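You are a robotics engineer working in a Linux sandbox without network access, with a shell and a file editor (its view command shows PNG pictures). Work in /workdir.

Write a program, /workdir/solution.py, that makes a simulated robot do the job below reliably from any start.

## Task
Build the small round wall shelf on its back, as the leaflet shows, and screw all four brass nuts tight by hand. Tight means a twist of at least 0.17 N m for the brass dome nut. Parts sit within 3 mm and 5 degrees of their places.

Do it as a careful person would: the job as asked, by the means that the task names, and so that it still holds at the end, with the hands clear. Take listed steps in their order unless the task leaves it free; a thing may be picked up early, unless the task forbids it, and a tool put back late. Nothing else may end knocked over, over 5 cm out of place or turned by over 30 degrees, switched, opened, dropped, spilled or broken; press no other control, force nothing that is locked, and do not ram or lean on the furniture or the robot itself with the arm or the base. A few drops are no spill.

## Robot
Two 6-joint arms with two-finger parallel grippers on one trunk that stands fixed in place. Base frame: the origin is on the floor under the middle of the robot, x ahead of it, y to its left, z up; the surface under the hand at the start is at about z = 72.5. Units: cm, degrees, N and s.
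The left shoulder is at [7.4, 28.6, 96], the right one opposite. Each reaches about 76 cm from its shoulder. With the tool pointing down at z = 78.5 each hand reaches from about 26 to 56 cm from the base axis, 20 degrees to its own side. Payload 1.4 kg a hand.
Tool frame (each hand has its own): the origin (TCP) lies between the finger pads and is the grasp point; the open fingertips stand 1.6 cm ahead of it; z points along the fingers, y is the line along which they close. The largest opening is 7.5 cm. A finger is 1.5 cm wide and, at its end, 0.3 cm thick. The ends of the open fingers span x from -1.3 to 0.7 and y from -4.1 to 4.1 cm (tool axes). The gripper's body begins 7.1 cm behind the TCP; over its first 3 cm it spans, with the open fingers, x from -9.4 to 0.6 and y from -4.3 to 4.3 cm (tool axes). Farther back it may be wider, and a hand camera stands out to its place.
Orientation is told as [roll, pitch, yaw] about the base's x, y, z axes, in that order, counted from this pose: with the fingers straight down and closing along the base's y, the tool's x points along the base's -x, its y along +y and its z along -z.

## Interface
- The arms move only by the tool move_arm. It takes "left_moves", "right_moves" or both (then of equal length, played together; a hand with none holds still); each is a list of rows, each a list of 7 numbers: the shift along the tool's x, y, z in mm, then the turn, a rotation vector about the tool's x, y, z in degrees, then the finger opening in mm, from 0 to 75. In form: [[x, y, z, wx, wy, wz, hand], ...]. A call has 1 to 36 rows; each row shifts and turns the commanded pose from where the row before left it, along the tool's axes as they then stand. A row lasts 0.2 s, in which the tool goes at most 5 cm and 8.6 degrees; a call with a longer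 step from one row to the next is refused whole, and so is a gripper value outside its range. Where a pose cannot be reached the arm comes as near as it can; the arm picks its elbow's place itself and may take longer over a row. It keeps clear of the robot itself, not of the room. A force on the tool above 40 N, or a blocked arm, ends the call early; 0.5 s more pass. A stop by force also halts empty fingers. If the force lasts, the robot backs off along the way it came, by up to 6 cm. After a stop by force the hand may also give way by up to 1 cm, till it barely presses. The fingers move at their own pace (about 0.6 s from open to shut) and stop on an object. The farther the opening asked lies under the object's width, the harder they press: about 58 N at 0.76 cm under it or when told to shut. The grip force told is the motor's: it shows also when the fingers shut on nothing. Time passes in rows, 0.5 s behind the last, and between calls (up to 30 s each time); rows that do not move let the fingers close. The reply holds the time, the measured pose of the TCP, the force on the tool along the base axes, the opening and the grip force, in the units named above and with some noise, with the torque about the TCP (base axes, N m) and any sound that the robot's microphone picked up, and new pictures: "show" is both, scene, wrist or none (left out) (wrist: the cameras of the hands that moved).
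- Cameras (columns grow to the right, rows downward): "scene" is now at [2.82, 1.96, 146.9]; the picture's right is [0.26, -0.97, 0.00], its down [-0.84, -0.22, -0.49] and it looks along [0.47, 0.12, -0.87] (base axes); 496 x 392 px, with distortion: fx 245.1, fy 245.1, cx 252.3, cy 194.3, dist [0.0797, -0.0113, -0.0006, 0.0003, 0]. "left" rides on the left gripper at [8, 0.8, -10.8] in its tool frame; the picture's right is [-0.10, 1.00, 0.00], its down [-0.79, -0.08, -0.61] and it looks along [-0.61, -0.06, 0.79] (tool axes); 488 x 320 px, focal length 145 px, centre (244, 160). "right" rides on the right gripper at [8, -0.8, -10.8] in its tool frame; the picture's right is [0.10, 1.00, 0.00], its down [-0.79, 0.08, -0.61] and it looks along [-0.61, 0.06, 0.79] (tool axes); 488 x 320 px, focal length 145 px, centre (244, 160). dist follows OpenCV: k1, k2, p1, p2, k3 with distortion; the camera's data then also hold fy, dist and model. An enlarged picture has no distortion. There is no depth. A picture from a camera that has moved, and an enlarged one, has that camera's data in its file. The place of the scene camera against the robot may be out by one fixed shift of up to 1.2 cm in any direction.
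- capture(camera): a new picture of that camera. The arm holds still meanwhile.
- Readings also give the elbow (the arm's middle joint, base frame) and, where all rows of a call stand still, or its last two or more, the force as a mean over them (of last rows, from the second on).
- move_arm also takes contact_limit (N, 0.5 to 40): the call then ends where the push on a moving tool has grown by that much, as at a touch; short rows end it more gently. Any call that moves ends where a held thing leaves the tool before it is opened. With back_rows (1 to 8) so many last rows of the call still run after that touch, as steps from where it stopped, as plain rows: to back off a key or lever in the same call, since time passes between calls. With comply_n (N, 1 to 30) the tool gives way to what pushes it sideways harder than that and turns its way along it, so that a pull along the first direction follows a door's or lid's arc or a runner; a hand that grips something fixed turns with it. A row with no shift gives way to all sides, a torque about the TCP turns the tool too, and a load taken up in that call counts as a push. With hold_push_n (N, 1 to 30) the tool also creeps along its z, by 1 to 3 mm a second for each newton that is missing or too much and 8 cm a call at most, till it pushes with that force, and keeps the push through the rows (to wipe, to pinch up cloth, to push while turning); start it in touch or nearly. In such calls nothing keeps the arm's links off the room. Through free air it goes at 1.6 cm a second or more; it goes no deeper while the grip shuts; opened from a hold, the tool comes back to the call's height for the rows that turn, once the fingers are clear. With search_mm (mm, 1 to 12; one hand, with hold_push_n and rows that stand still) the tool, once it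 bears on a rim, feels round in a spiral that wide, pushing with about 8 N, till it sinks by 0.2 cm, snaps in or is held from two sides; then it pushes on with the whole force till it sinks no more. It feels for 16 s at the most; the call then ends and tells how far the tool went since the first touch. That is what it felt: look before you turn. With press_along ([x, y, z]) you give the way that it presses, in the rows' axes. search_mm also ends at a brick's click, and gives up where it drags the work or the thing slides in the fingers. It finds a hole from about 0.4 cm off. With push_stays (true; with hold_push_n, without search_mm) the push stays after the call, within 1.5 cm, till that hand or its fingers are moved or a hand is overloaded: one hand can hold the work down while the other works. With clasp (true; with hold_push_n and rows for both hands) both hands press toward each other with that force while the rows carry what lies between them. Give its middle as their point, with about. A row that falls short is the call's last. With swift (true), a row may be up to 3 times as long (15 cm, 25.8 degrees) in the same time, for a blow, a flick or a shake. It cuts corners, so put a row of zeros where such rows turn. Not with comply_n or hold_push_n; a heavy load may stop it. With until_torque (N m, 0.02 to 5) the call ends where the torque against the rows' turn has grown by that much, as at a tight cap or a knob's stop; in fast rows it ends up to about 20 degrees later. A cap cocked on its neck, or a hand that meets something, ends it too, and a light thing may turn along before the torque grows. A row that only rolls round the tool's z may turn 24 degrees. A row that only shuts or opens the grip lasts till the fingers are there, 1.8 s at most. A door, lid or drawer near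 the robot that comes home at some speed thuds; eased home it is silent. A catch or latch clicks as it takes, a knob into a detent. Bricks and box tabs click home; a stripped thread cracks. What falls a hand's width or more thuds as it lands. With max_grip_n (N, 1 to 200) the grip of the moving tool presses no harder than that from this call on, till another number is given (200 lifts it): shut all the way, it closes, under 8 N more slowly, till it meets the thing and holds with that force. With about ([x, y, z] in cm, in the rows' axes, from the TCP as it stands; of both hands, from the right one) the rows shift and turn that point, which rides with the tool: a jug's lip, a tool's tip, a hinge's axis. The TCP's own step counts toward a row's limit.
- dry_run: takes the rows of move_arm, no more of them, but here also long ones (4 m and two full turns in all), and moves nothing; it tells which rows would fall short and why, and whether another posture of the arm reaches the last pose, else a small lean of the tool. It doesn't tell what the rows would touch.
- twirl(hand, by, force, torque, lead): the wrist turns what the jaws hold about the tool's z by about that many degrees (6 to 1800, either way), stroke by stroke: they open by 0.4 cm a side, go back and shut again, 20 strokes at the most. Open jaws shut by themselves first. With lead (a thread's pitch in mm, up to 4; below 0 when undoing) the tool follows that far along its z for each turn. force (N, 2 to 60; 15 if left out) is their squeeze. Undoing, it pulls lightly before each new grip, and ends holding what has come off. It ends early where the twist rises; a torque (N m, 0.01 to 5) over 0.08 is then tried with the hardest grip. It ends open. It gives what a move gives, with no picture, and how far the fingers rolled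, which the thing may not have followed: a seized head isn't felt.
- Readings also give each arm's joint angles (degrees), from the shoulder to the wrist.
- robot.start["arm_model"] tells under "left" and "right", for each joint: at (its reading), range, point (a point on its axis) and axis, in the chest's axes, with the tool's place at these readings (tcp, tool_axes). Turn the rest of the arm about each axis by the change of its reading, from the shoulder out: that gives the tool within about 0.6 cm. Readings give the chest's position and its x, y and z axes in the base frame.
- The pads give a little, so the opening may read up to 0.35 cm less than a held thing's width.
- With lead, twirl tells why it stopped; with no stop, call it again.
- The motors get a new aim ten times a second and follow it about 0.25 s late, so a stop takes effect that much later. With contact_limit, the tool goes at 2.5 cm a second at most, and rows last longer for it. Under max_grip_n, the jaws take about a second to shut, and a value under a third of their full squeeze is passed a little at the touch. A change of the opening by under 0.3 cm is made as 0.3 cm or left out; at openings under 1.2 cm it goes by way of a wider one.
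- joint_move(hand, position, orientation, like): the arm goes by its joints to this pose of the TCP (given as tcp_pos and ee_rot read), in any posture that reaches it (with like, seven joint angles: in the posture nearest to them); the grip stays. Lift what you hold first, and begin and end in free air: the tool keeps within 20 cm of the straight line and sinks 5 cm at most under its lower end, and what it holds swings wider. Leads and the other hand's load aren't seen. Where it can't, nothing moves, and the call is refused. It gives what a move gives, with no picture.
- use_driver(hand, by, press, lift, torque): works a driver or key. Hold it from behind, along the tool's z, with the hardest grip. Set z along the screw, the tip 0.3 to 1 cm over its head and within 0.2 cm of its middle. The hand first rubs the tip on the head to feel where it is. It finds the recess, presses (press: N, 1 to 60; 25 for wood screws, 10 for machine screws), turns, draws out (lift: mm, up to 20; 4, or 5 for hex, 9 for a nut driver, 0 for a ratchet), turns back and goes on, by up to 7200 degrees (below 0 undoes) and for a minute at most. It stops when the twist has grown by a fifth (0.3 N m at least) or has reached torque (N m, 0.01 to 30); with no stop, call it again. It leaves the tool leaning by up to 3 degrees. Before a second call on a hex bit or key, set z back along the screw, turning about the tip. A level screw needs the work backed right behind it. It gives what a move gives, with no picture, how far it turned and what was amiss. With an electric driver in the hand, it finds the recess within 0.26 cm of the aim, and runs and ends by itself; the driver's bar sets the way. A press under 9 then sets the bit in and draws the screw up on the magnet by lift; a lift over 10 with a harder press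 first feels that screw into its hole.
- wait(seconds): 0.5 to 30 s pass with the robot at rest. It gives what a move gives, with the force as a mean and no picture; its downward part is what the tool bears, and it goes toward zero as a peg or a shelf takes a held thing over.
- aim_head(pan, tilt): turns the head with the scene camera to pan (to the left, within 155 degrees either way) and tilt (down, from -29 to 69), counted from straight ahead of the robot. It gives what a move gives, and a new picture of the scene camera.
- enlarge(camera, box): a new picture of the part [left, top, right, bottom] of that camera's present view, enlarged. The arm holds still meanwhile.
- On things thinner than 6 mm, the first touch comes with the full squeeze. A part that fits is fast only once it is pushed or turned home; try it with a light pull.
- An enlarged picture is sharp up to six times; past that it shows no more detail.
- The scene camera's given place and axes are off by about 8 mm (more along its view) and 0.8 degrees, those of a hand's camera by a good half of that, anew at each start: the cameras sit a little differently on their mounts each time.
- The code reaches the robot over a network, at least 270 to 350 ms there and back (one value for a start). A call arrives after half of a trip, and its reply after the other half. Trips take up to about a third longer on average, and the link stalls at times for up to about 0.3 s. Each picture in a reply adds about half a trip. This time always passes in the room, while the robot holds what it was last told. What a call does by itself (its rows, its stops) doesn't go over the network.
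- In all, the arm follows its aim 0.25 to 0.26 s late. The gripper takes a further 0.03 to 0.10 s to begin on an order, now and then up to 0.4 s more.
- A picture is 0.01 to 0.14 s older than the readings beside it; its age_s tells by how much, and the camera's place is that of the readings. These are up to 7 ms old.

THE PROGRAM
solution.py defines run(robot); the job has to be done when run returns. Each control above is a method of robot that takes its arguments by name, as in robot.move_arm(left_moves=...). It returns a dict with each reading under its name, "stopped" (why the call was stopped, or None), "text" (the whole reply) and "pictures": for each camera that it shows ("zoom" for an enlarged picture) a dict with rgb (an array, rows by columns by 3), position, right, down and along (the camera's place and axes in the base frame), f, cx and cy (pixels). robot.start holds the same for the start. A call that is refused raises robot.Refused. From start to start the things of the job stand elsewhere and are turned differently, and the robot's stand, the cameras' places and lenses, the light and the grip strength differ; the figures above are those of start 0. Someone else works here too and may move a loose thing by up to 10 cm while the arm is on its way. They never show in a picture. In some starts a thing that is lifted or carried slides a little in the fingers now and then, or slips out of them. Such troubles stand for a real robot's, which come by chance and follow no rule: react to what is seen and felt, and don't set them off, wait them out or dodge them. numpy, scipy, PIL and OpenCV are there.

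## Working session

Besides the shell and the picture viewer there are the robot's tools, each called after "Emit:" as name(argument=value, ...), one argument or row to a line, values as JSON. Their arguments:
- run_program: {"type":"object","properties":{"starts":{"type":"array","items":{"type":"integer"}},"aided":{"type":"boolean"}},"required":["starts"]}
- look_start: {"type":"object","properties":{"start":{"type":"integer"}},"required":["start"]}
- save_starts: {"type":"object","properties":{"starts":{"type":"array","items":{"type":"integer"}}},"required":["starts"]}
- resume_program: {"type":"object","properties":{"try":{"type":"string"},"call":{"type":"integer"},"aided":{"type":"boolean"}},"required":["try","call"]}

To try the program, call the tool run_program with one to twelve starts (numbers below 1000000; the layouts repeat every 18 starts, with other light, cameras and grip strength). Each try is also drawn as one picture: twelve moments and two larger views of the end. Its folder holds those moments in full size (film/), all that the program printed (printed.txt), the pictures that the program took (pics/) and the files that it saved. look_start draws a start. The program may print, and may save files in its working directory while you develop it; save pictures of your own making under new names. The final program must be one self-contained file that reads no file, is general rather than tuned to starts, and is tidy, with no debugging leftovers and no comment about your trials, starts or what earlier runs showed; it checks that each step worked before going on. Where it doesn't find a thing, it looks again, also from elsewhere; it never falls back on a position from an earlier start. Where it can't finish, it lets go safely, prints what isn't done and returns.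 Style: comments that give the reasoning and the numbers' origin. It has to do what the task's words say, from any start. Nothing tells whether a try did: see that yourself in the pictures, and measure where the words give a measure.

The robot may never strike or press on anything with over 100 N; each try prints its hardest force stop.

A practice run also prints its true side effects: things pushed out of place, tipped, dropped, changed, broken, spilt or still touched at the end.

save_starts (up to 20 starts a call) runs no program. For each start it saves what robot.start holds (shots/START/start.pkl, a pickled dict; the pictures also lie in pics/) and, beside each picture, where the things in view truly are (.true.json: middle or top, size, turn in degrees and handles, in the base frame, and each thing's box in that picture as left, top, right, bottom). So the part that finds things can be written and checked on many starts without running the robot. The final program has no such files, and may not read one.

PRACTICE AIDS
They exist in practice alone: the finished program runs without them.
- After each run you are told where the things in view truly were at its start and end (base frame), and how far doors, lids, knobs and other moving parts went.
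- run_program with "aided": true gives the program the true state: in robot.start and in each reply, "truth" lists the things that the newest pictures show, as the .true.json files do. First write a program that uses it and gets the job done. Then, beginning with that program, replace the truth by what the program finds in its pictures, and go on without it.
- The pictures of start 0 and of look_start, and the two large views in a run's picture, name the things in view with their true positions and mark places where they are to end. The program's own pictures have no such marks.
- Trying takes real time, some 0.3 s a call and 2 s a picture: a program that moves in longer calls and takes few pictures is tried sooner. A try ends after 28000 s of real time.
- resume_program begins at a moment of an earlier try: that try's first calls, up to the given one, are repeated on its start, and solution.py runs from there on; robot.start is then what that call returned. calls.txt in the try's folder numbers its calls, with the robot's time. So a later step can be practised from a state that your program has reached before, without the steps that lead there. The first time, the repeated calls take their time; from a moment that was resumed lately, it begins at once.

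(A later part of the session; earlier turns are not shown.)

```bash
cd /workdir; cat src/20_vision.py
```

```text
# ---------------------------------------------------------------- seeing

class Frame:
    """A pose that pictures can improve, and the shape that sits there, if any.

    It rides on `parent`; `cov` is the covariance of its twist along the parent's axes.
    """

    def __init__(self, local, cov=None, parent=None, shape=None):
        self.local, self.cov, self.parent, self.shape = local, cov, parent, shape

    @property
    def T(self):
        return self.local if self.parent is None else self.parent.T @ self.local

    def solids(self):
        return [placed(solid, self.T) for solid in self.shape.solids]

    def rides_on(self, frame):
        return self is frame or (self.parent is not None and self.parent.rides_on(frame))

    def attach(self, parent, cov):
        """From now on it rides on another frame (or none), from where it is."""
        T = self.T
        self.local, self.cov, self.parent = T if parent is None else inverse(parent.T) @ T, cov, parent


class SmallPart(Frame):
    """A spacer or a nut; `merit` tells how surely it was seen."""

    def __init__(self, kind, T, cov=None, merit=1.0):
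        super().__init__(T, cov, shape=SMALL[kind][0])
        self.kind, self.merit, (self.radius, self.height) = kind, merit, SMALL[kind][1:]

    @property
    def centre(self):
        return apply(self.T, self.height / 2 * Z)

    def tilt(self, axis=None):
        """How many degrees its axis is from upright; a spacer is the same either way up."""
        up = (self.T[:3, 2] if axis is None else axis)[2]
        return np.arccos(np.clip(abs(up) if self.kind == "spacer" else up, -1, 1)) / DEG


def camera_pose(data):
    axes = np.array([data["right"], data["down"], data["along"]], float).T
    return pose(data["position"], Rotation.from_matrix(axes).as_matrix())


class Picture:
    """An undistorted picture; `blockers` are the robot's parts that hide things in it."""

    def __init__(self, data, camera, blockers=()):
        self.image = data["rgb"].astype(np.float32)
        self.size = np.array(self.image.shape[1::-1])
        self.f, self.centre = data["f"], np.array([data["cx"], data["cy"]]) - 0.5
        self.camera, self.blockers, self.only = camera, list(blockers), None

    @property
    def T(self):
        return self.camera.T

    def project(self, points):
        p = apply(inverse(self.T), points)
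        return self.f * p[..., :2] / np.maximum(p[..., 2:], 1e-3) + self.centre

    def slope(self, points):
        """How each point's pixel moves when the point does: 2 x 3 a point."""
        R = self.T[:3, :3]
        p = apply(inverse(self.T), points)
        return self.f / p[:, 2, None, None] * (R.T[:2] - (p[:, :2] / p[:, 2:])[:, :, None] * R[:, 2])

    def on_level(self, pixel, z):
        """The point at height z that shows at this pixel."""
        ray = self.T[:3, :3] @ np.r_[(np.asarray(pixel) - self.centre) / self.f, 1.0]
        return self.T[:3, 3] + ray * (z - self.T[2, 3]) / ray[2]

    def covers(self, points):
        pixels = self.project(points)
        return ((pixels > 0) & (pixels < self.size - 1)).all(-1)

    def hides(self, points, things):
        """Which points lie behind the robot or behind one of these things."""
        solids = self.blockers + [solid for thing in things for solid in thing.solids()]
        return hidden(self.T[:3, 3], points, solids, [thing.T for thing in things if thing.shape.ring])

    def sample(self, pixels, image=None):
        pixels = np.asarray(pixels, np.float32)
        return cv2.remap(self.image if image is None else image, pixels[..., 0], pixels[..., 1],
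                         cv2.INTER_LINEAR, borderMode=cv2.BORDER_REPLICATE)

    def edge_field(self, blur):
        """Edge strength by direction (as a doubled angle), less its wider mean so that grain counts little."""
        smooth = cv2.GaussianBlur(self.image, (0, 0), 0.8)
        gx, gy = cv2.Sobel(smooth, -1, 1, 0) / 8, cv2.Sobel(smooth, -1, 0, 1) / 8
        xx, xy, yy = (gx * gx).mean(2), (gx * gy).mean(2), (gy * gy).mean(2)
        strength = np.sqrt(xx + yy) + 1e-3
        field = np.dstack([xx - yy, 2 * xy]) / (strength * (strength + 8))[..., None]
        return cv2.GaussianBlur(field, (0, 0), blur) - 0.6 * cv2.GaussianBlur(field, (0, 0), 3 * blur + 2)

    def nearest_edges(self, pixels, normals, reach):
        """For each point, how far along its normal the likeliest edge lies, and how strong it is."""
        steps = np.arange(-reach - 3, reach + 3.01, 0.5)
        line = pixels[:, None] + steps[:, None] * normals[:, None]
        beside = normals[:, None, ::-1] * [1, -1]
        profile = sum(self.sample(line + k * beside) for k in (-1, 0, 1)) / 3
        taps = np.arange(-5, 6) * 0.5
        kernel = taps * np.exp(-taps ** 2)
        slope = cv2.filter2D(profile, -1, (kernel / (kernel @ taps))[None].astype(np.float32))
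        strength, steps = np.sqrt((slope[:, 5:-5] ** 2).mean(2)), steps[6:-6]
        left, middle, right = strength[:, :-2], strength[:, 1:-1], strength[:, 2:]
        peaks = (middle >= left) & (middle > right) & (middle > 2.5)
        merit = peaks * np.sqrt(middle) * np.exp(-2 * (steps / reach) ** 2)
        best = np.arange(len(pixels)), merit.argmax(1)
        a, b, c = left[best], middle[best], right[best]
        return steps[best[1]] + 0.25 * (a - c) / np.minimum(a - 2 * b + c, -1e-6), b * peaks[best]


def hidden(eye, points, solids, rings):
    """Which points a solid or a hoop's ring hides from the eye."""
    rays, out = points - eye, np.zeros(len(points), bool)
    for A, b in solids:
        speed = rays @ A.T
        with np.errstate(divide="ignore", invalid="ignore"):
            meets = (b - A @ eye) / speed
        out |= np.where(speed < 0, meets, 0).max(1).clip(0) < np.where(speed >= 0, meets, 1).min(1).clip(max=1)
    for T in rings:
        start, rays = apply(inverse(T), eye), (points - eye) @ T[:3, :3]
        for z in (0.1, HOOP_THICK - 0.1):
            share = (z - start[2]) / np.where(abs(rays[:, 2]) < 1e-6, 1e-6, rays[:, 2])
            radius = np.linalg.norm(start[:2] + share[:, None] * rays[:, :2], axis=1)
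            out |= (share > 0) & (share < 0.998) & (radius > RING_INNER + 0.02) & (radius < RING_OUTER - 0.02)
    return out


class Outline:
    """The edge points of one body that one picture should show."""

    def __init__(self, picture, body, others):
        self.picture, self.body = picture, body
        eye = apply(inverse(body.T), picture.T[:3, 3])
        edges = body.shape.edges_from(eye)
        points = apply(body.T, edges[:, 0])
        depth = apply(inverse(picture.T), points)[:, 2].clip(1e-3)
        pixels = picture.project(points)
        view = unit(eye - edges[:, 0])
        facing = np.einsum("nfk,nk->nf", unit(edges[:, 2:]), view)
        widths = np.einsum("nfk,nk->nf", edges[:, 2:], view) * (picture.f / depth)[:, None]
        # Edges under 4 px apart run together; points closer than 3 px tell nothing new.
        weight = np.where(widths > 0.7, widths / 4, 1).min(1).clip(0.15, 1) ** 2 * (widths.max(1) / 3).clip(0, 1)
        spaced = np.arange(len(edges)) * 0.618 % 1 < SAMPLE * picture.f / depth / 3
        keep = np.flatnonzero(spaced & (facing.max(1) > 0.1) & (depth > 2)
                              & (pixels > 4).all(1) & (pixels < picture.size - 5).all(1))
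        keep = keep[~picture.hides(points[keep], others)]
        self.edges, self.weight = edges[keep], weight[keep]

    def place(self):
        """The points in the base frame, their pixels and the edge's normal in the picture."""
        points = apply(self.body.T, self.edges[:, 0])
        along = np.einsum("nij,nj->ni", self.picture.slope(points), self.edges[:, 1] @ self.body.T[:3, :3].T)
        return points, self.picture.project(points), unit(along)[:, ::-1] * [1, -1]

    def jacobian(self, points, free):
        """How the pixels move with the twists of the free frames."""
        slope = self.picture.slope(points)
        J = np.zeros((len(points), 2, 6 * len(free)))
        for k, frame in enumerate(free):
            sign = self.body.rides_on(frame) - self.picture.camera.rides_on(frame)
            if sign:
                axes = sign * (np.eye(3) if frame.parent is None else frame.parent.T[:3, :3])
                lever = (points - frame.T[:3, 3])[:, None]
                J[:, :, 6 * k:6 * k + 6] = np.concatenate([slope @ axes, np.cross(lever, slope) @ axes], 2)
        return J


def outlines(pictures, bodies, others=()):
    found = [Outline(picture, body, [*bodies, *others]) for picture in pictures for body in bodies
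             if picture.only in (None, body)]
    return [outline for outline in found if len(outline.edges) > 2]


def joint_covariance(frames):
    cov = np.zeros((6 * len(frames),) * 2)
    for k, frame in enumerate(frames):
        cov[6 * k:6 * k + 6, 6 * k:6 * k + 6] = frame.cov
    return cov


def coarse_fit(pictures, bodies, free, others):
    """Draws poses from the frames' uncertainty and closes in on those that lie best on edges."""
    seen = outlines(pictures, bodies, others)
    if not seen:
        return
    stride = 1 + sum(len(o.edges) for o in seen) // 600
    views = []
    for picture in pictures:
        parts = []
        for outline in (o for o in seen if o.picture is picture):
            points, pixels, n = (a[::stride] for a in outline.place())
            direction = np.stack([n[:, 0] ** 2 - n[:, 1] ** 2, 2 * n[:, 0] * n[:, 1]], 1)
            parts.append((pixels, outline.jacobian(points, free), direction))
        if parts:
            views.append((picture, *map(np.concatenate, zip(*parts))))
    random = np.random.default_rng(0)
    mean, cov = np.zeros(6 * len(free)), joint_covariance(free)
    prior = np.linalg.inv(cov)
    for _ in range(9):
        twists = mean + random.standard_normal((900, len(mean))) @ np.linalg.cholesky(cov).T
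        score, widest = 0, 0
        for picture, pixels, J, direction in views:
            moves = (twists @ J.reshape(-1, len(mean)).T).reshape(len(twists), -1, 2)
            scatter = moves.std(0).mean()
            widest = max(widest, scatter)
            field = picture.edge_field(np.clip(scatter / 4, 1.0, 5.0))
            score = score + np.einsum("cnk,nk->c", picture.sample(pixels + moves, field), direction)
        score -= 0.01 * np.ptp(score) * np.einsum("ci,ij,cj->c", twists, prior, twists) / 2
        best = twists[np.argsort(-score)[:30]]
        mean, cov = best[:10].mean(0), 0.7 * np.cov(best.T) + 0.12 * cov
        if widest < 1.5:
            break
    for k, frame in enumerate(free):
        frame.local = twisted(frame.local, mean[6 * k:6 * k + 6])


def fit(pictures, bodies, free, others=(), coarse=True):
    """Moves the free frames till the bodies' edges lie on the pictures' edges.

    `others` only hide things. Returns for each body the share of its edge points
    that found an edge within a pixel, and how many points there were.
    """
    starts, prior = [frame.local for frame in free], np.linalg.inv(joint_covariance(free))
    if coarse and free:
        coarse_fit(pictures, bodies, free, others)
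    information, seen = prior, []
    for number, reach in enumerate((5, 3.5, 2.5, 2, 2) if free else (2,)):
        if number in (0, 2):
            seen = outlines(pictures, bodies, others)
        for outline in seen:
            _, pixels, normals = outline.place()
            offset, outline.strength = outline.picture.nearest_edges(pixels, normals, reach)
            outline.found = pixels + offset[:, None] * normals
        for _ in range(3 if free else 0):
            information = prior.copy()
            pull = prior @ np.concatenate([twist_between(f.local, T) for f, T in zip(free, starts)])
            for outline in seen:
                points, pixels, normals = outline.place()
                J = np.einsum("ni,nij->nj", normals, outline.jacobian(points, free))
                miss = ((outline.found - pixels) * normals).sum(1)
                # Neighbouring points err alike, so each counts as if it were 1.4 px uncertain.
                weight = 0.5 * outline.weight * (outline.strength / 15).clip(0, 1)
                weight /= 1 + (miss / (0.25 * reach)) ** 2
                information += J.T @ (J * weight[:, None])
                pull += J.T @ (miss * weight)
            step = np.linalg.solve(information, pull)
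            for k, frame in enumerate(free):
                frame.local = twisted(frame.local, step[6 * k:6 * k + 6])
    cov = np.linalg.inv(information)
    for k, frame in enumerate(free):
        frame.cov = cov[6 * k:6 * k + 6, 6 * k:6 * k + 6]
    hits = {body: [] for body in bodies}
    for outline in seen:
        _, pixels, normals = outline.place()
        miss = ((outline.found - pixels) * normals).sum(1)
        hits[outline.body].extend((abs(miss) < 1) & (outline.strength > 3.5))
    return {body: (np.mean(hit) if hit else 0.0, len(hit)) for body, hit in hits.items()}


def support(result, bodies):
    """The share of the edge points of these bodies that a fit found."""
    return sum(result[b][0] * result[b][1] for b in bodies) / max(sum(result[b][1] for b in bodies), 1)


def search_level(picture, shape, z, centre, half, yaws, count=1):
    """The best poses of a shape standing at height z within `half` (x, y) of a centre."""
    field = picture.edge_field(max(1.0, 0.4 * picture.f / np.linalg.norm(picture.T[:3, 3] - np.r_[centre, z])))
    grid = np.stack(np.meshgrid(np.arange(-half[0], half[0], 0.7), np.arange(-half[1], half[1], 0.7), [0]), -1)
    grid, found = grid.reshape(-1, 3), []
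    for yaw in yaws:
        body = Frame(upright(np.r_[centre, z], yaw), shape=shape)
        outline = Outline(picture, body, [body])
        if len(outline.edges) < 10:
            continue
        points, _, n = (a[::1 + len(outline.edges) // 130] for a in outline.place())
        direction = np.stack([n[:, 0] ** 2 - n[:, 1] ** 2, 2 * n[:, 0] * n[:, 1]], 1)
        pixels = picture.project(points + grid[:, None])
        inside = ((pixels > 0) & (pixels < picture.size - 1)).all(2)
        score = (np.einsum("cnk,nk->cn", picture.sample(pixels, field), direction) * inside).mean(1)
        found += [(score[k], shifted(body.T, grid[k])) for k in np.argsort(-score)[:60]]
    best = []
    for _, T in sorted(found, key=lambda item: -item[0]):
        if all(np.linalg.norm(T[:3, 3] - other[:3, 3]) > 4 for other in best):
            best.append(T)
    return best[:count]


def colour_spots(picture, board, things):
    """White and brass-coloured patches of a small part's size on and round the board.

    The picture is laid flat as if seen from above; the grey board gives the white balance.
    Returns (merit, kind, point), best first.
    """
    cell, (half_x, half_y) = 0.15, np.add(BOARD_HALF, 12)
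    grid = np.stack(np.meshgrid(np.arange(-half_x, half_x, cell), np.arange(-half_y, half_y, cell), [0.8]), -1)[:, :, 0]
    points = apply(board, grid)
    inside = picture.covers(points) & (unit(picture.T[:3, 3] - points)[..., 2] > 0.4)
    on_board = inside & (abs(grid[..., :2]) < BOARD_HALF).all(2)
    if not on_board.any():
        return []
    top = picture.sample(picture.project(points).clip(-1, 1000))
    plain = top[on_board & (np.ptp(top, axis=2) < 0.3 * top.max(2))]
    if len(plain) > 100:
        top *= np.median(plain.mean(1, keepdims=True) / plain.clip(1), 0)
    light = top.min(2)
    ground = cv2.medianBlur(light.clip(0, 255).astype(np.uint8), 41)
    red, green, blue = np.moveaxis(top, 2, 0)
    warmth = (red - blue) / (red + blue + 10)
    masks = {"spacer": (light > np.minimum(1.35 * ground + 15, 0.5 * ground + 115)) & (abs(warmth) < 0.1),
             "nut": (warmth > 0.15) & (green < red) & (green > 0.35 * red + 0.65 * blue)}
    offsets = np.hypot(*np.mgrid[-20:21, -20:21]) * cell
    rays = np.exp(1j * np.arange(16) * np.pi / 8)[:, None] * np.arange(1, 2.6, 0.1) / cell
    spots = []
    for kind, mask in masks.items():
        mask &= inside
        mask[mask] = ~(picture.hides(points[mask], things) | picture.hides(points[mask] - 0.7 * Z, things))
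        radius, mask = SMALL[kind][1], mask.astype(np.float32)
        disc, rim = offsets < radius, abs(offsets - radius - 1.1) < 0.35
        merit = cv2.filter2D(mask, -1, disc / disc.sum() - 1.5 * rim / rim.sum())
        signal = light if kind == "spacer" else mask
        middle = cv2.filter2D(signal, -1, disc / disc.sum())
        for _ in range(12):
            best = np.unravel_index(merit.argmax(), merit.shape)
            if merit[best] < 0.45:
                break
            # A part stands out on all sides; glare beside a shadow, or a stripe, does not.
            around = picture.sample(np.dstack([best[1] + radius * rays.real, best[0] + radius * rays.imag]), signal)
            if around.min(1).max() < 0.85 * middle[best]:
                spots.append((merit[best], kind, points[best]))
            cv2.circle(merit, best[::-1], int(1.7 * radius / cell), 0, -1)
    # A nut's highlights are white too.
    nuts = [point for _, kind, point in spots if kind == "nut"]
    spots = [spot for spot in spots if spot[1] == "nut" or all(np.linalg.norm(spot[2] - nut) > 1.4 for nut in nuts)]
    return sorted(spots, key=lambda spot: -spot[0])


def view_box(data, T, points, margin):
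    """The box of a camera's plain picture that holds these points with a margin (cm) round them."""
    p = apply(inverse(T), points)
    p[:, 2] = p[:, 2].clip(2)
    flat = p[:, :2] / p[:, 2:]
    k = data.get("dist", (0, 0))
    radius = (flat ** 2).sum(1, keepdims=True).clip(max=3)
    pixels = data["f"] * flat * (1 + k[0] * radius + k[1] * radius ** 2) + [data["cx"], data["cy"]]
    size = np.array(data["rgb"].shape[1::-1], float)
    pad = margin * data["f"] / p[:, 2:]
    low, high = (pixels - pad).min(0).clip(0, size), (pixels + pad).max(0).clip(0, size)
    half = size / 2 * np.clip(((high - low) / size).max(), 1 / 6, 1)    # sharp up to six times
    middle = np.clip((low + high) / 2, half, size - half)
    return [int(round(v)) for v in (*(middle - half), *(middle + half))]
```

```bash
cd /workdir; cat src/40_cell.py
```

```text
# ---------------------------------------------------------------- knowing where things are

BOARD_Z = TABLE_Z + BOARD_THICK
HEAD_PAN, HEAD_TILT = 6, 56                         # takes in all of the table that the arms can reach
WORK_CENTRE, WORK_HALF = (44, 10), (27, 55)         # that part of the table
PARKED = np.array([-57.7, 19, 82, 77, 90, -17])     # either arm, out to its side and out of the head's view
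SEEN = 0.55                                         # share of a thing's edges that shows it is there


def outline_points(*bodies):
    return np.concatenate([apply(body.T, body.shape.edges[::5, 0]) for body in bodies])


def block_points(T, half_x, half_y, height):
    return apply(T, [[x, y, z] for x in (-half_x, half_x) for y in (-half_y, half_y) for z in (0, height)])


class Cell:
    """The robot, its cameras and the things on the table."""

    def __init__(self, robot):
        self.robot = robot
        self.left, self.right = self.arms = Arm(robot, "left"), Arm(robot, "right")
        self.things = []    # what is known exactly enough to fit pictures to
        self.loose = []     # the small parts that still lie about
        self.failures = []  # places where a small part was not to be had

    def add(self, shape, T, cov=None, parent=None):
        self.things.append(Frame(T, cov, parent, shape))
        return self.things[-1]

    def photo(self, arm=None, points=None, margin=2.0):
        """A picture by an arm's camera, or the head's, enlarged to these points."""
        view, camera = (self.head_view, self.head) if arm is None else (arm.view, arm.camera)
        box = [0, 0, *view["rgb"].shape[1::-1]] if points is None else view_box(view, camera.T, points, margin)
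        data = self.robot.enlarge(camera="scene" if arm is None else arm.side, box=box)["pictures"]["zoom"]
        blockers = [PLATE] + [solid for other in self.arms if other is not arm for solid in other.solids()]
        if arm is not None:
            blockers += [placed(solid, arm.tool.T) for solid in gripper_solids(arm.width)]
        return Picture(data, camera, blockers)

    def look(self, arm, pictures, loose=(), coarse=True):
        """Fits the hand's pose, and the `loose` frames, to pictures; returns whether all of them showed.

        If they do not, the search is widened twice; a fit that still fails is undone.
        """
        bodies = self.things + [frame for frame in loose if frame not in self.things]
        telling = [body for body in bodies if body is not self.board]     # its dark edges are often lost
        free = [arm.tool, *loose]
        before = [(frame.local, frame.cov) for frame in free]
        for wider, slack in ((1, 0), (3, 0.15), (8, 0.4)):
            for frame, (local, cov) in zip(free, before):
                frame.local, frame.cov = local, cov * wider
                if frame.parent is arm.tool:
                    frame.cov = frame.cov + spread([slack, 0.1 * slack, slack], [2 * slack, 15 * slack, 2 * slack])
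                elif frame is not arm.tool:
                    frame.cov = frame.cov + sliding(slack, 4 * slack)
            result = fit(pictures, bodies, free, self.things, coarse or wider > 1)
            if support(result, telling) > SEEN and all(result[frame][0] > SEEN for frame in loose):
                arm.doubt(wider)
                arm.learn()
                return True
        for frame, (local, cov) in zip(free, before):
            frame.local, frame.cov = local, cov
        return False

    # ---- the first look round

    def calibrate_camera(self, arm):
        """Finds how the hand's camera sits, from the outline of the fingers at two openings."""
        pictures, fingers = [], []
        for opening in (7.0, 2.0):
            arm.set_opening(opening, 4)
            fingers.append(Frame(np.eye(4), parent=arm.tool, shape=fingers_shape(arm.width)))
            pictures.append(self.photo(arm, outline_points(fingers[-1]), 1.0))
            pictures[-1].blockers, pictures[-1].only = [], fingers[-1]
        return support(fit(pictures, fingers, [arm.camera]), fingers) > SEEN

    def find_hoops(self, wide):
        """Both hoops, the one with the rods first, each with its picture."""
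        ring = Shape([round_edge(HOOP_THICK * Z, radius, (0, 1), (0, 1)) for radius in (RING_INNER, RING_OUTER)])
        found = []
        for T in search_level(wide, ring, BOARD_Z, WORK_CENTRE, WORK_HALF, [0], 2):
            picture = self.photo(points=block_points(T, 16, 16, 8), margin=1)
            T, = search_level(picture, hoop_shape(False), BOARD_Z, T[:2, 3], (1.5, 1.5), range(-180, 180, 4))
            hoop = Frame(T, shape=hoop_shape(False))
            rods = [Frame(np.eye(4), parent=hoop, shape=rod_shape(rod)) for rod in RODS]
            for bodies, cov in (([hoop], spread([0.8, 0.6, 1.5], [0.7, 0.7, 2])), ([hoop, *rods], spread(0.3, 0.5))):
                hoop.cov = cov
                result = fit([picture], bodies, [hoop])
            if result[hoop][0] < SEEN:
                raise Trouble("the two hoops were not found")
            found.append((support(result, rods), hoop.T, picture))
        return [item[1:] for item in sorted(found, key=lambda item: -item[0])]

    def find_plank(self, bar, picture, centre, half, yaws):
        """The best fit of one plank standing on edge, clear of the things already known."""
        known = [solid for thing in self.things for solid in thing.solids() if not thing.rides_on(self.board)]
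        found = []
        for T in search_level(picture, plank_shape(bar), BOARD_Z, centre, half, yaws, 5):
            plank = Frame(T, spread([0.6, 0.6, 0.02], [0.4, 0.1, 3]), shape=plank_shape(bar))
            if clearance(outline_points(plank), known) > 1:
                found.append((fit([picture], [plank], [plank], self.things)[plank][0], plank))
        return max(found, key=lambda item: item[0], default=(0, None))

    def survey(self):
        """Finds the big parts and the board, and from them the head camera's true place."""
        self.head_view = self.robot.aim_head(pan=HEAD_PAN, tilt=HEAD_TILT)["pictures"]["scene"]
        self.head = Frame(camera_pose(self.head_view))
        wide = self.photo()
        (back, back_picture), (front, front_picture) = self.find_hoops(wide)

        # The back hoop lies on the level board: that takes out the camera's errors of height and tilt.
        level = upright([*back[:2, 3], BOARD_Z], heading(back))
        correction = level @ inverse(back)
        self.head.local = correction @ self.head.local
        self.hoop = self.add(hoop_shape(False), level)
        self.rods = {rod: self.add(rod_shape(rod), np.eye(4), parent=self.hoop) for rod in RODS}
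        front = correction @ front
        self.front = self.add(hoop_shape(True), upright([*front[:2, 3], BOARD_Z + FRONT_HOOP_REST], heading(front)),
                              spread([0.6, 0.6, 0.3], [0.3, 0.3, 1]))
        fit([front_picture], [self.front], [self.front])

        # The board runs through both hoops; the planks stand on it beyond the back hoop.
        along = unit((self.front.T - level)[:2, 3])
        yaw = np.arctan2(-along[0], along[1]) / DEG
        centre = level[:2, 3] - 27 * along
        picture = self.photo(points=block_points(upright([*centre, BOARD_Z], yaw), 17, 13, 8), margin=1)
        pictures = [back_picture, front_picture, picture]
        self.board = self.add(board_shape(), upright([*(level[:2, 3] + BOARD_OFFSET * along), BOARD_Z], yaw), sliding(0.3, 0.3))
        self.add(blocks_shape(), np.eye(4), parent=self.board)
        self.planks = []
        for bar in (0, 1):
            share, plank = self.find_plank(bar, picture, centre, (12, 16), yaw + 90 + np.arange(-24, 25, 6))
            if share < SEEN:
                raise Trouble("a plank was not found")
            self.things.append(plank)
            self.planks.append(plank)

        free = [self.hoop, self.front, self.board, *self.planks]
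        for frame in free:
            frame.cov = sliding(0.1, 0.3)
        self.head.cov = spread(0.3, 0.3)
        for frame in (self.front, *self.planks):
            frame.cov = spread([0.1, 0.1, 0.03], [0.2, 0.1, 0.3])
        fit(pictures, self.things, [self.head, *free], coarse=False)

    def find_again(self):
        """With both arms parked: finds the big parts that are not where they were, within 12 cm."""
        for thing in (self.hoop, self.front, *self.planks):
            if thing.parent is not None:
                continue
            riders = [body for body in self.things if body.rides_on(thing)]
            others = [body for body in self.things if body not in riders]
            centre, yaw, found = thing.T[:2, 3], heading(thing.T), []
            picture = self.photo(points=block_points(pose([*centre, BOARD_Z]), 27, 27, 5), margin=0)
            floors = (BOARD_Z, BOARD_Z + FRONT_HOOP_REST) if thing is self.front else (BOARD_Z,)
            starts = itertools.chain([thing.T], (T for z in floors for T in search_level(
                picture, thing.shape, z, centre, (12, 12), yaw + np.arange(-48, 49, 4), 3)))
            for T in starts:
                thing.local = T
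                thing.cov = spread([0.4, 0.4, 0.3], [1.5, 1.5, 2]) if thing is self.front else sliding(0.4, 2)
                found.append((support(fit([picture], riders, [thing], others), riders), thing.local))
                if found[-1][0] > 0.75:
                    break
            share, thing.local = max(found, key=lambda item: item[0])
            note('AGAIN %.2f' % share, thing.T[:3, 3], heading(thing.T), 'was', centre, yaw)  #D
            if share < SEEN:
                raise Trouble("a big part is not to be found")
            thing.cov = sliding(0.2, 0.5)
            fit([self.photo(points=outline_points(*riders), margin=1)], riders, [thing], others)

    def calibrate_arm(self, arm):
        """Finds the arm's errors, which may be 4 cm and 6 degrees, from wide views high above the hoop."""
        side, found = np.sign(arm.pivots[0, 1]), 0
        for x, y, swing, lean in ((-6, 17, -20, 15), (-3, 11, 15, 35), (-8, 12, 0, 5), (-4, 20, -35, 30)):
            point = apply(self.hoop.T, [x, side * y, 22 - 2 * found])
            posture = arm.solve(pose(point, hand_axes(arm.bearing(point)[0] + side * swing, lean)))
            if posture is not None:
                self.travel(arm, posture)
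                found += self.look(arm, [self.photo(arm)])
            if found == 2:
                return
        if not found:
            raise Trouble(f"the {arm.side} hand's camera does not show the hoops")

    # ---- the small parts that lie about

    def off_board(self, point):
        """How far a point lies beyond the board's edge; below zero, how far inside it."""
        return (abs(apply(inverse(self.board.T), point)[:2]) - BOARD_HALF).max()

    def floor_at(self, point):
        return TABLE_Z if self.off_board(point) > 0 else BOARD_Z

    def note_loose(self, picture, near=None):
        """Brings the list of loose parts up to date with a picture, or with its part within 9 cm of a point."""
        def counts(point):
            return near is None or np.linalg.norm((point - near)[:2]) < 9

        def in_plain_view(part):
            points = block_points(pose(part.centre - 0.4 * Z), 1.3, 1.3, 0.8)
            return counts(part.centre) and picture.covers(points).all() and not picture.hides(points, things).any()

        things, found = [thing for thing in self.things if thing is not self.board], []
        for merit, kind, point in colour_spots(picture, self.board.T, things):
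            floor = self.floor_at(point)
            point = picture.on_level(picture.project(point), floor + 0.8)
            if counts(point):
                found.append(SmallPart(kind, pose([*point[:2], floor]), merit=merit))
        self.loose = found + [old for old in self.loose if not in_plain_view(old)
                              and all(np.linalg.norm(old.centre - new.centre) > 1.5 for new in found)]
        note('loose', *['%s%.2f(%.1f,%.1f)' % (p.kind[0], p.merit, *p.centre[:2]) for p in self.loose if self.off_board(p.centre) < 3])  #D

    def identify(self, picture, guess):
        """How the part lies that shows at a guess: standing, on its side or aslant. None if it is no part."""
        def tried(R, height, cov, handicap):
            centre = picture.on_level(picture.project(guess.centre + 0.3 * Z), guess.T[2, 3] + height + 0.15)
            part = SmallPart(guess.kind, pose(centre - 0.15 * Z - guess.height / 2 * R[:, 2], R), cov)
            share, count = fit([picture], [part], [part], self.things + others)[part]
            return (share - handicap if count > 20 else 0), part

        others = [part for part in self.loose if part is not guess]
        results = [tried(np.eye(3), guess.height / 2, spread([0.3, 0.3, 0.05], [0.5, 0.5, 1]), 0)]
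        if results[0][0] < 0.78:
            for yaw in range(0, 180 if guess.kind == "spacer" else 360, 30):
                for tilt, cov in ((90, spread([0.3, 0.3, 0.05], [1, 1, 12])), (35, spread(0.35, 12))):
                    results.append(tried(turn(Z * yaw * DEG) @ turn(Y * tilt * DEG), guess.radius, cov, 0.05))
        share, part = max(results, key=lambda result: result[0])
        note('identify', guess.kind, '%.2f tilt %.0f' % (share, part.tilt()), part.centre, part.T[:3, 2])  #D
        return part if share > SEEN else None

    # ---- getting about

    def big_obstacles(self, arm):
        """What a travelling hand keeps clear of, in bulk."""
        board = self.board.T
        solids = [PLATE, box_solid([-200, -200, 0], [200, 200, BOARD_Z + 2.7]),
                  placed(post_solid(np.zeros(3), RING_OUTER, ROD_TOP + 0.8), self.hoop.T),
                  placed(box_solid([BOARD_HALF[0] + 4, -90, -1], [90, 90, 8]), board),      # what lies behind the board
                  placed(box_solid([BOARD_HALF[0] + 11, -90, -1], [90, 90, 35]), board)]    # the leaflet
        return solids + [plank.solids()[0] for plank in self.planks if plank is not arm.held]

    def near_obstacles(self, but):
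        """What a hand at work keeps clear of; rods are thickened so that they cannot slip between its points."""
        solids = [PLATE] + [placed(post_solid(rod_foot(rod), 0.8, ROD_TOP + 0.2), self.hoop.T) for rod in RODS]
        return solids + [solid for thing in self.things + self.loose for solid in thing.solids()
                         if thing is not but and thing is not self.board]

    def travel(self, arm, goal):
        """Goes to a posture, over the top of what is in the way, once the other arm is out of it."""
        if goal is None:
            raise Trouble(f"a place is out of the {arm.side} arm's reach")
        for other in self.arms:
            if other is not arm and goal is not PARKED:
                self.park(other)
        solids, points = self.big_obstacles(arm), arm.points(max(arm.opening, arm.width))
        routes = []
        for height in (0, *(BOARD_Z + np.array([6, 12.5, 17, 20, 24]))):
            up, down = arm.rise(arm.q, height), arm.rise(goal, height)[::-1]
            across = arm.ramp(up[-1], down[0], 4.0)
            room = min(clearance(apply(arm.predict(q), points), solids) for q in arm.ramp(up[-1], down[0], 2.0))
            routes.append((room, up[1:] + across + down[1:]))
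            if room > 2:
                break
        room, path = max(routes, key=lambda route: route[0])
        note('travel', arm.side, goal, 'room %.1f' % room, len(path))  #D
        if not arm.follow(path):
            raise Trouble(f"the {arm.side} arm was stopped on its way")

    def park(self, arm):
        if abs(arm.q - PARKED).max() > 5:
            self.travel(arm, PARKED)
```

```bash
cd /workdir; cat src/45_small.py
```

```text
# ---------------------------------------------------------------- picking up spacers and nuts

LEANS = range(-40, 46, 5)       # beyond these the gripper's body or its camera meets the board
FINGER_PLAY = 0.55              # between each open finger and a small part
STANDS = 10                     # degrees of tilt up to which a part counts as standing
RELAY_COST = 30                 # a grip more awkward than this is worse than moving the part first
SMALL_WEIGHT = {"spacer": 0.02, "nut": 0.3}     # N, from their sizes in plastic and brass


def tip_corner(lean):
    """The point of the fingertips' edge, a little inside its lower corner, that is aimed at a part."""
    return np.array([0.08 + lean / 120, 0, FINGERTIP])


def small_grip(part, centre, yaw, lean, standing=True):
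    """The hand's pose round a small part's centre; the fingertips end about 1.5 mm above its underside."""
    R = hand_axes(yaw, lean)
    depth = part.height / 2 - 0.27 if standing else 0.45
    return pose(centre - depth * Z - R @ tip_corner(lean), R)


class Grip:
    """A way to hold a small part: the hand's yaw and lean, and the width between the fingers."""

    def __init__(self, part, yaw, lean, width):
        self.part, self.yaw, self.lean, self.width = part, yaw, lean, width
        self.opening = width + 2 * FINGER_PLAY

    @property
    def T(self):
        return small_grip(self.part, self.part.centre, self.yaw, self.lean, self.part.tilt() < STANDS)


class Picker(Cell):
    """Finds the small parts, picks them up and, where that helps, sets them down elsewhere."""

    def room_for(self, arm, T, opening, obstacles):
        """How clear the hand is of everything at a pose near the board, and on its way down to it."""
        points = apply(T, gripper_points(opening, arm.camera.local))
        tips, rest = np.split(points, [TIP_POINTS])
        floors = [box_solid([-200, -200, 0], [200, 200, TABLE_Z]), *self.board.solids()]
        # The fingertips are steered by sight; the rest of the hand sways, and gets more room.
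        return min(clearance(tips, obstacles), 15 * clearance(tips, floors),
                   0.4 * clearance(rest, obstacles), 0.7 * clearance(rest, floors),
                   *(0.5 * clearance(points + lift * Z, [PLATE]) for lift in (0, 3, 6, 9)))

    def awkwardness(self, arm, T, opening, obstacles, least_room):
        """A cost for working at a pose near the board, or None if it cannot be done."""
        poses = [T, shifted(T, 3 * Z)]
        room = self.room_for(arm, T, opening, obstacles) if arm.may_reach(T) else 0
        strain = arm.strain(poses) if room > least_room else None
        return None if strain is None else strain + 50 * max(0, least_room + 0.7 - room)

    def grips(self, arm, part, lean_costs):
        """The ways in which an arm can take a part with these leans, each with its cost, best first."""
        outward, axis = arm.bearing(part.centre)[0], part.T[:3, 2]
        toward, tilt = np.arctan2(axis[1], axis[0]) / DEG, part.tilt()
        if tilt < STANDS:
            ways = [(outward + k, 2 * part.radius, 0) for k in range(-165, 180, 15)]
        elif tilt < 60:     # the jaws will turn a slanting part square to them
            ways = [(toward + k, 2 * part.radius + 0.7 * abs(np.sin(k * DEG)), 60 * abs(np.sin(k * DEG)))
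                    for k in range(-180, 180, 15)]
        else:               # by its round side, or else by its ends
            ends = NUT_HIGH if part.kind == "nut" else SPACER_HIGH
            ways = [(toward + k, *((ends, 120) if k % 180 else (2 * part.radius, 0))) for k in (-90, 0, 90, 180)]
        options = [(cost + lean_cost + abs(wrapped(yaw - outward)) / 4, Grip(part, yaw, lean, width))
                   for yaw, width, cost in ways for lean, lean_cost in lean_costs.items()]
        obstacles = self.near_obstacles(part)
        return best_first(options, lambda grip: self.awkwardness(arm, grip.T, grip.opening, obstacles, 0.2))

    # ---- finding one

    def view_from_above(self, arm, point, again=0):
        """Brings the hand's camera over a point; asked again, from another side."""
        part, obstacles = SmallPart("nut", pose(point)), self.near_obstacles(None)
        outward = arm.bearing(point)[0]
        liked = outward + (0, 45, -45)[again % 3]
        options = [(abs(k) / 3 + abs(lean - 15) + 6 * lift + 4 * back,
                    small_grip(part, part.centre + lift * Z + back * X, liked + k, lean))
                   for k in range(-120, 121, 30) for lean in range(-15, 46, 15) for lift in (5, 9, 15) for back in (0, 5)]
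        _, T = cheapest(options, lambda T: self.awkwardness(arm, T, 4.0, obstacles, 0.8))
        if T is not None:
            arm.opening = 4.0
            self.travel(arm, arm.solve(T))
        return T is not None

    def failures_at(self, part):
        return sum(np.linalg.norm(point - part.centre) < 2 for point in self.failures)

    def misgivings(self, part):
        """Grows with how unlikely it is that a coloured patch is a part."""
        return 0.4 * self.failures_at(part) + max(0, self.off_board(part.centre)) / 3 + 3 * max(0, 0.75 - part.merit)

    def searches(self):
        """Looks for the small parts, each time more widely."""
        def head_view(y):
            self.note_loose(self.photo(None, block_points(self.board.T @ pose([0, y, 0]), 19, 15, 1), 0))

        head_view(-35)      # the end of the board where they are laid out
        yield
        for arm in self.arms:
            self.park(arm)
        for y in (-48, 40, 15, -10, -35):
            head_view(y)
        yield
        for x, y in ((-15, -35), (0, -38), (13, -35), (-15, -18), (0, -20), (13, -18), (-15, 0), (0, 0), (12, 0),
                     (-15, 18), (12, 18)):
            point = apply(self.board.T, [x, y, 0])
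            arm = self.nearest_arm(point)
            if self.view_from_above(arm, point):
                picture = self.photo(arm, [point], 11)
                self.look(arm, [picture])
                self.note_loose(picture, point)
                yield

    def nearest_arm(self, point):
        return min(self.arms, key=lambda arm: arm.bearing(point)[1])

    def candidates(self, kind):
        for _ in self.searches():
            likely = [part for part in self.loose if part.kind == kind and self.misgivings(part) < 1]
            if likely:
                return likely
        return sorted((part for part in self.loose if part.kind == kind), key=self.misgivings)[:1]

    def inspect(self, arm, guess):
        """Looks at a candidate from close by; returns the part as it lies, or None."""
        if not self.view_from_above(arm, guess.T[:3, 3], self.failures_at(guess)):
            return None
        picture = self.photo(arm, [guess.centre], 7)
        self.look(arm, [picture])
        self.note_loose(picture, guess.centre)
        # Under glare its colour may not stand out, though its outline does.
        guess = next((part for part in self.loose
                      if part.kind == guess.kind and np.linalg.norm(part.centre - guess.centre) < 2), guess)
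        part = self.identify(picture, guess)
        if part is not None:
            self.loose = [other for other in self.loose if other is not guess] + [part]
        return part

    # ---- taking it

    def pick(self, arm, grip):
        """Takes a part, looking again on the way down since it may have been moved; returns whether it is held."""
        def seen():
            part.cov = part.cov + sliding(0.03, 1)
            return self.look(arm, [self.photo(arm, [part.centre], 5)], [part])

        part, arm.opening = grip.part, grip.opening
        self.travel(arm, arm.solve(shifted(grip.T, 2.4 * Z)))
        if not seen():
            return False
        arm.settle(shifted(grip.T, 2.4 * Z), (0.2, 0.2, 0.5, 2, 2, 3), FINGERTIP * Z)
        arm.follow(arm.line(shifted(grip.T, 0.1 * Z), 0.8), free=False)
        held = seen()
        if held:
            arm.settle(grip.T, (0.2, 0.2, 0.11, 2, 2, 4), FINGERTIP * Z)
            held = arm.grip(part, grip.width, SMALL_WEIGHT[part.kind], np.zeros(3))
        if not held:
            arm.let_go(grip.opening)
        else:
            self.loose.remove(part)
            part.local[1, 3] -= (inverse(arm.tool.T) @ pose(part.centre))[1, 3]      # the jaws centre it
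            self.look(arm, [self.photo(arm, [part.centre], 5)], [part])
            note('in hand', apply(inverse(arm.tool.T), part.centre), 'height %.2f' % (part.T[2, 3] - BOARD_Z), 'tilt %.1f' % part.tilt())  #D
        arm.lift(2.5)
        return held

    def free_spots(self, part, taker, lean_costs):
        """Clear places on the board from which `taker` could take a part well, best first."""
        obstacles, spots = self.near_obstacles(part)[1:], []
        for x in np.arange(-14.5, 15, 2.4):
            for y in np.arange(-44, -10, 2.4):
                point = apply(self.board.T, [x, y, 0])
                room = min(clearance(point[None] + 0.5 * Z, obstacles),
                           np.linalg.norm((point - self.hoop.T[:3, 3])[:2]) - RING_OUTER)
                if room > 2.4:
                    spots.append((abs(taker.bearing(point)[1] - 38) - 2 * min(room, 5) + max(0, 27 - point[0]), point))
        for _, point in sorted(spots, key=lambda spot: spot[0])[:25]:
            for cost, _ in itertools.islice(self.grips(taker, SmallPart(part.kind, pose(point)), lean_costs), 1):
                yield cost, point

    def set_down_pose(self, arm, grip, point):
        """The cost of setting a part down at a point as upright as may be, and the hand's axes placed at that point.

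        A part let go within 40 degrees of upright falls on to its base, as it is wider than high.
        """
        part, obstacles, options = grip.part, self.near_obstacles(grip.part), []
        local = inverse(grip.T) @ part.T
        outward = arm.bearing(point)[0]
        for lean in LEANS:
            tilt = part.tilt(hand_axes(0, lean) @ local[:3, 2])
            if part.tilt() > STANDS or lean == grip.lean:
                options += [(tilt + 3 * max(0, tilt - 35) + abs(k) / 4, pose(point, hand_axes(outward + k, lean)))
                            for k in range(-105, 106, 15)]
        return cheapest(options, lambda T: self.awkwardness(
            arm, self.lowered(arm, part.shape, local, T), grip.opening, obstacles, 0.7))

    @staticmethod
    def lowered(arm, shape, local, T):
        """The hand's pose, turned as T, that has a held part over T's place and just on the board."""
        part = apply(local, shape.edges[:, 0]) @ T[:3, :3].T
        fingers = gripper_points(2.0, arm.camera.local)[:TIP_POINTS] @ T[:3, :3].T
        lowest = min(part[:, 2].min(), fingers[:, 2].min() - 0.1)
        return shifted(T, -np.r_[part.mean(0)[:2], lowest])

    def relay(self, arm, part, taker, lean_costs):
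        """Moves a part to where `taker` can take it with one of the given leans; returns whether it did."""
        def way_on(grip):
            ways = []
            for spot_cost, point in spots:
                if not ways or spot_cost < min(ways)[0] - 5:
                    cost, places[grip, len(ways)] = self.set_down_pose(arm, grip, point)
                    ways.append((spot_cost + cost, len(ways)))
            cost, best = min(ways, default=(np.inf, None))
            places[grip] = places.get((grip, best))
            return cost if cost < np.inf else None

        spots, places = sorted(itertools.islice(self.free_spots(part, taker, lean_costs), 6), key=lambda spot: spot[0]), {}
        grips = {grip.lean * 1000 + round(grip.yaw if part.tilt() > STANDS else 0): (cost, grip) for cost, grip in reversed(list(
            itertools.islice(self.grips(arm, part, {lean: abs(lean - 15) / 2 for lean in LEANS}), 30)))}
        cost, grip = cheapest(grips.values(), way_on)
        if grip is None:
            return False
        T = places[grip]
        note('relay', arm.side, 'yaw %.0f lean %d cost %.0f' % (grip.yaw, grip.lean, cost), 'to', T[:3, 3], T[:3, 2])  #D
        if not self.pick(arm, grip):
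            return False
        self.travel(arm, arm.solve(shifted(self.lowered(arm, part.shape, part.local, T), 2.4 * Z)))
        self.look(arm, [self.photo(arm, [T[:3, 3]], 9)], [part])
        arm.follow(arm.line(self.lowered(arm, part.shape, part.local, T), 0.6), free=False)
        arm.let_go(grip.opening)
        arm.lift(3)
        self.loose.append(SmallPart(part.kind, pose(T[:3, 3])))
        return True

    def fetch(self, arm, kind, lean_costs):
        """Ends with a part upright in this arm's fingers, at one of the given leans; returns the grip."""
        def direct(part):
            return next(self.grips(arm, part, lean_costs if part.tilt() < STANDS else {}), (np.inf, None))

        for _ in range(14):
            options = [(part, direct(part)[0]) for part in self.candidates(kind)]
            if not options:
                break
            guess, cost = min(options, key=lambda option: 60 * self.misgivings(option[0])
                              + min(option[1], RELAY_COST + arm.bearing(option[0].centre)[1] / 10))
            hand = arm if cost < RELAY_COST and self.failures_at(guess) % 3 < 2 else self.nearest_arm(guess.centre)
            part = self.inspect(hand, guess)
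            cost, grip = direct(part) if part is not None and hand is arm else (np.inf, None)
            if grip is not None:
                note('direct', arm.side, 'yaw %.0f lean %d cost %.0f' % (grip.yaw, grip.lean, cost))  #D
                if self.pick(arm, grip):
                    return grip
            if grip is not None or part is None or not self.relay(hand, part, arm, lean_costs):
                self.failures.append(guess.centre)
        raise Trouble(f"no {kind} could be picked up")
```

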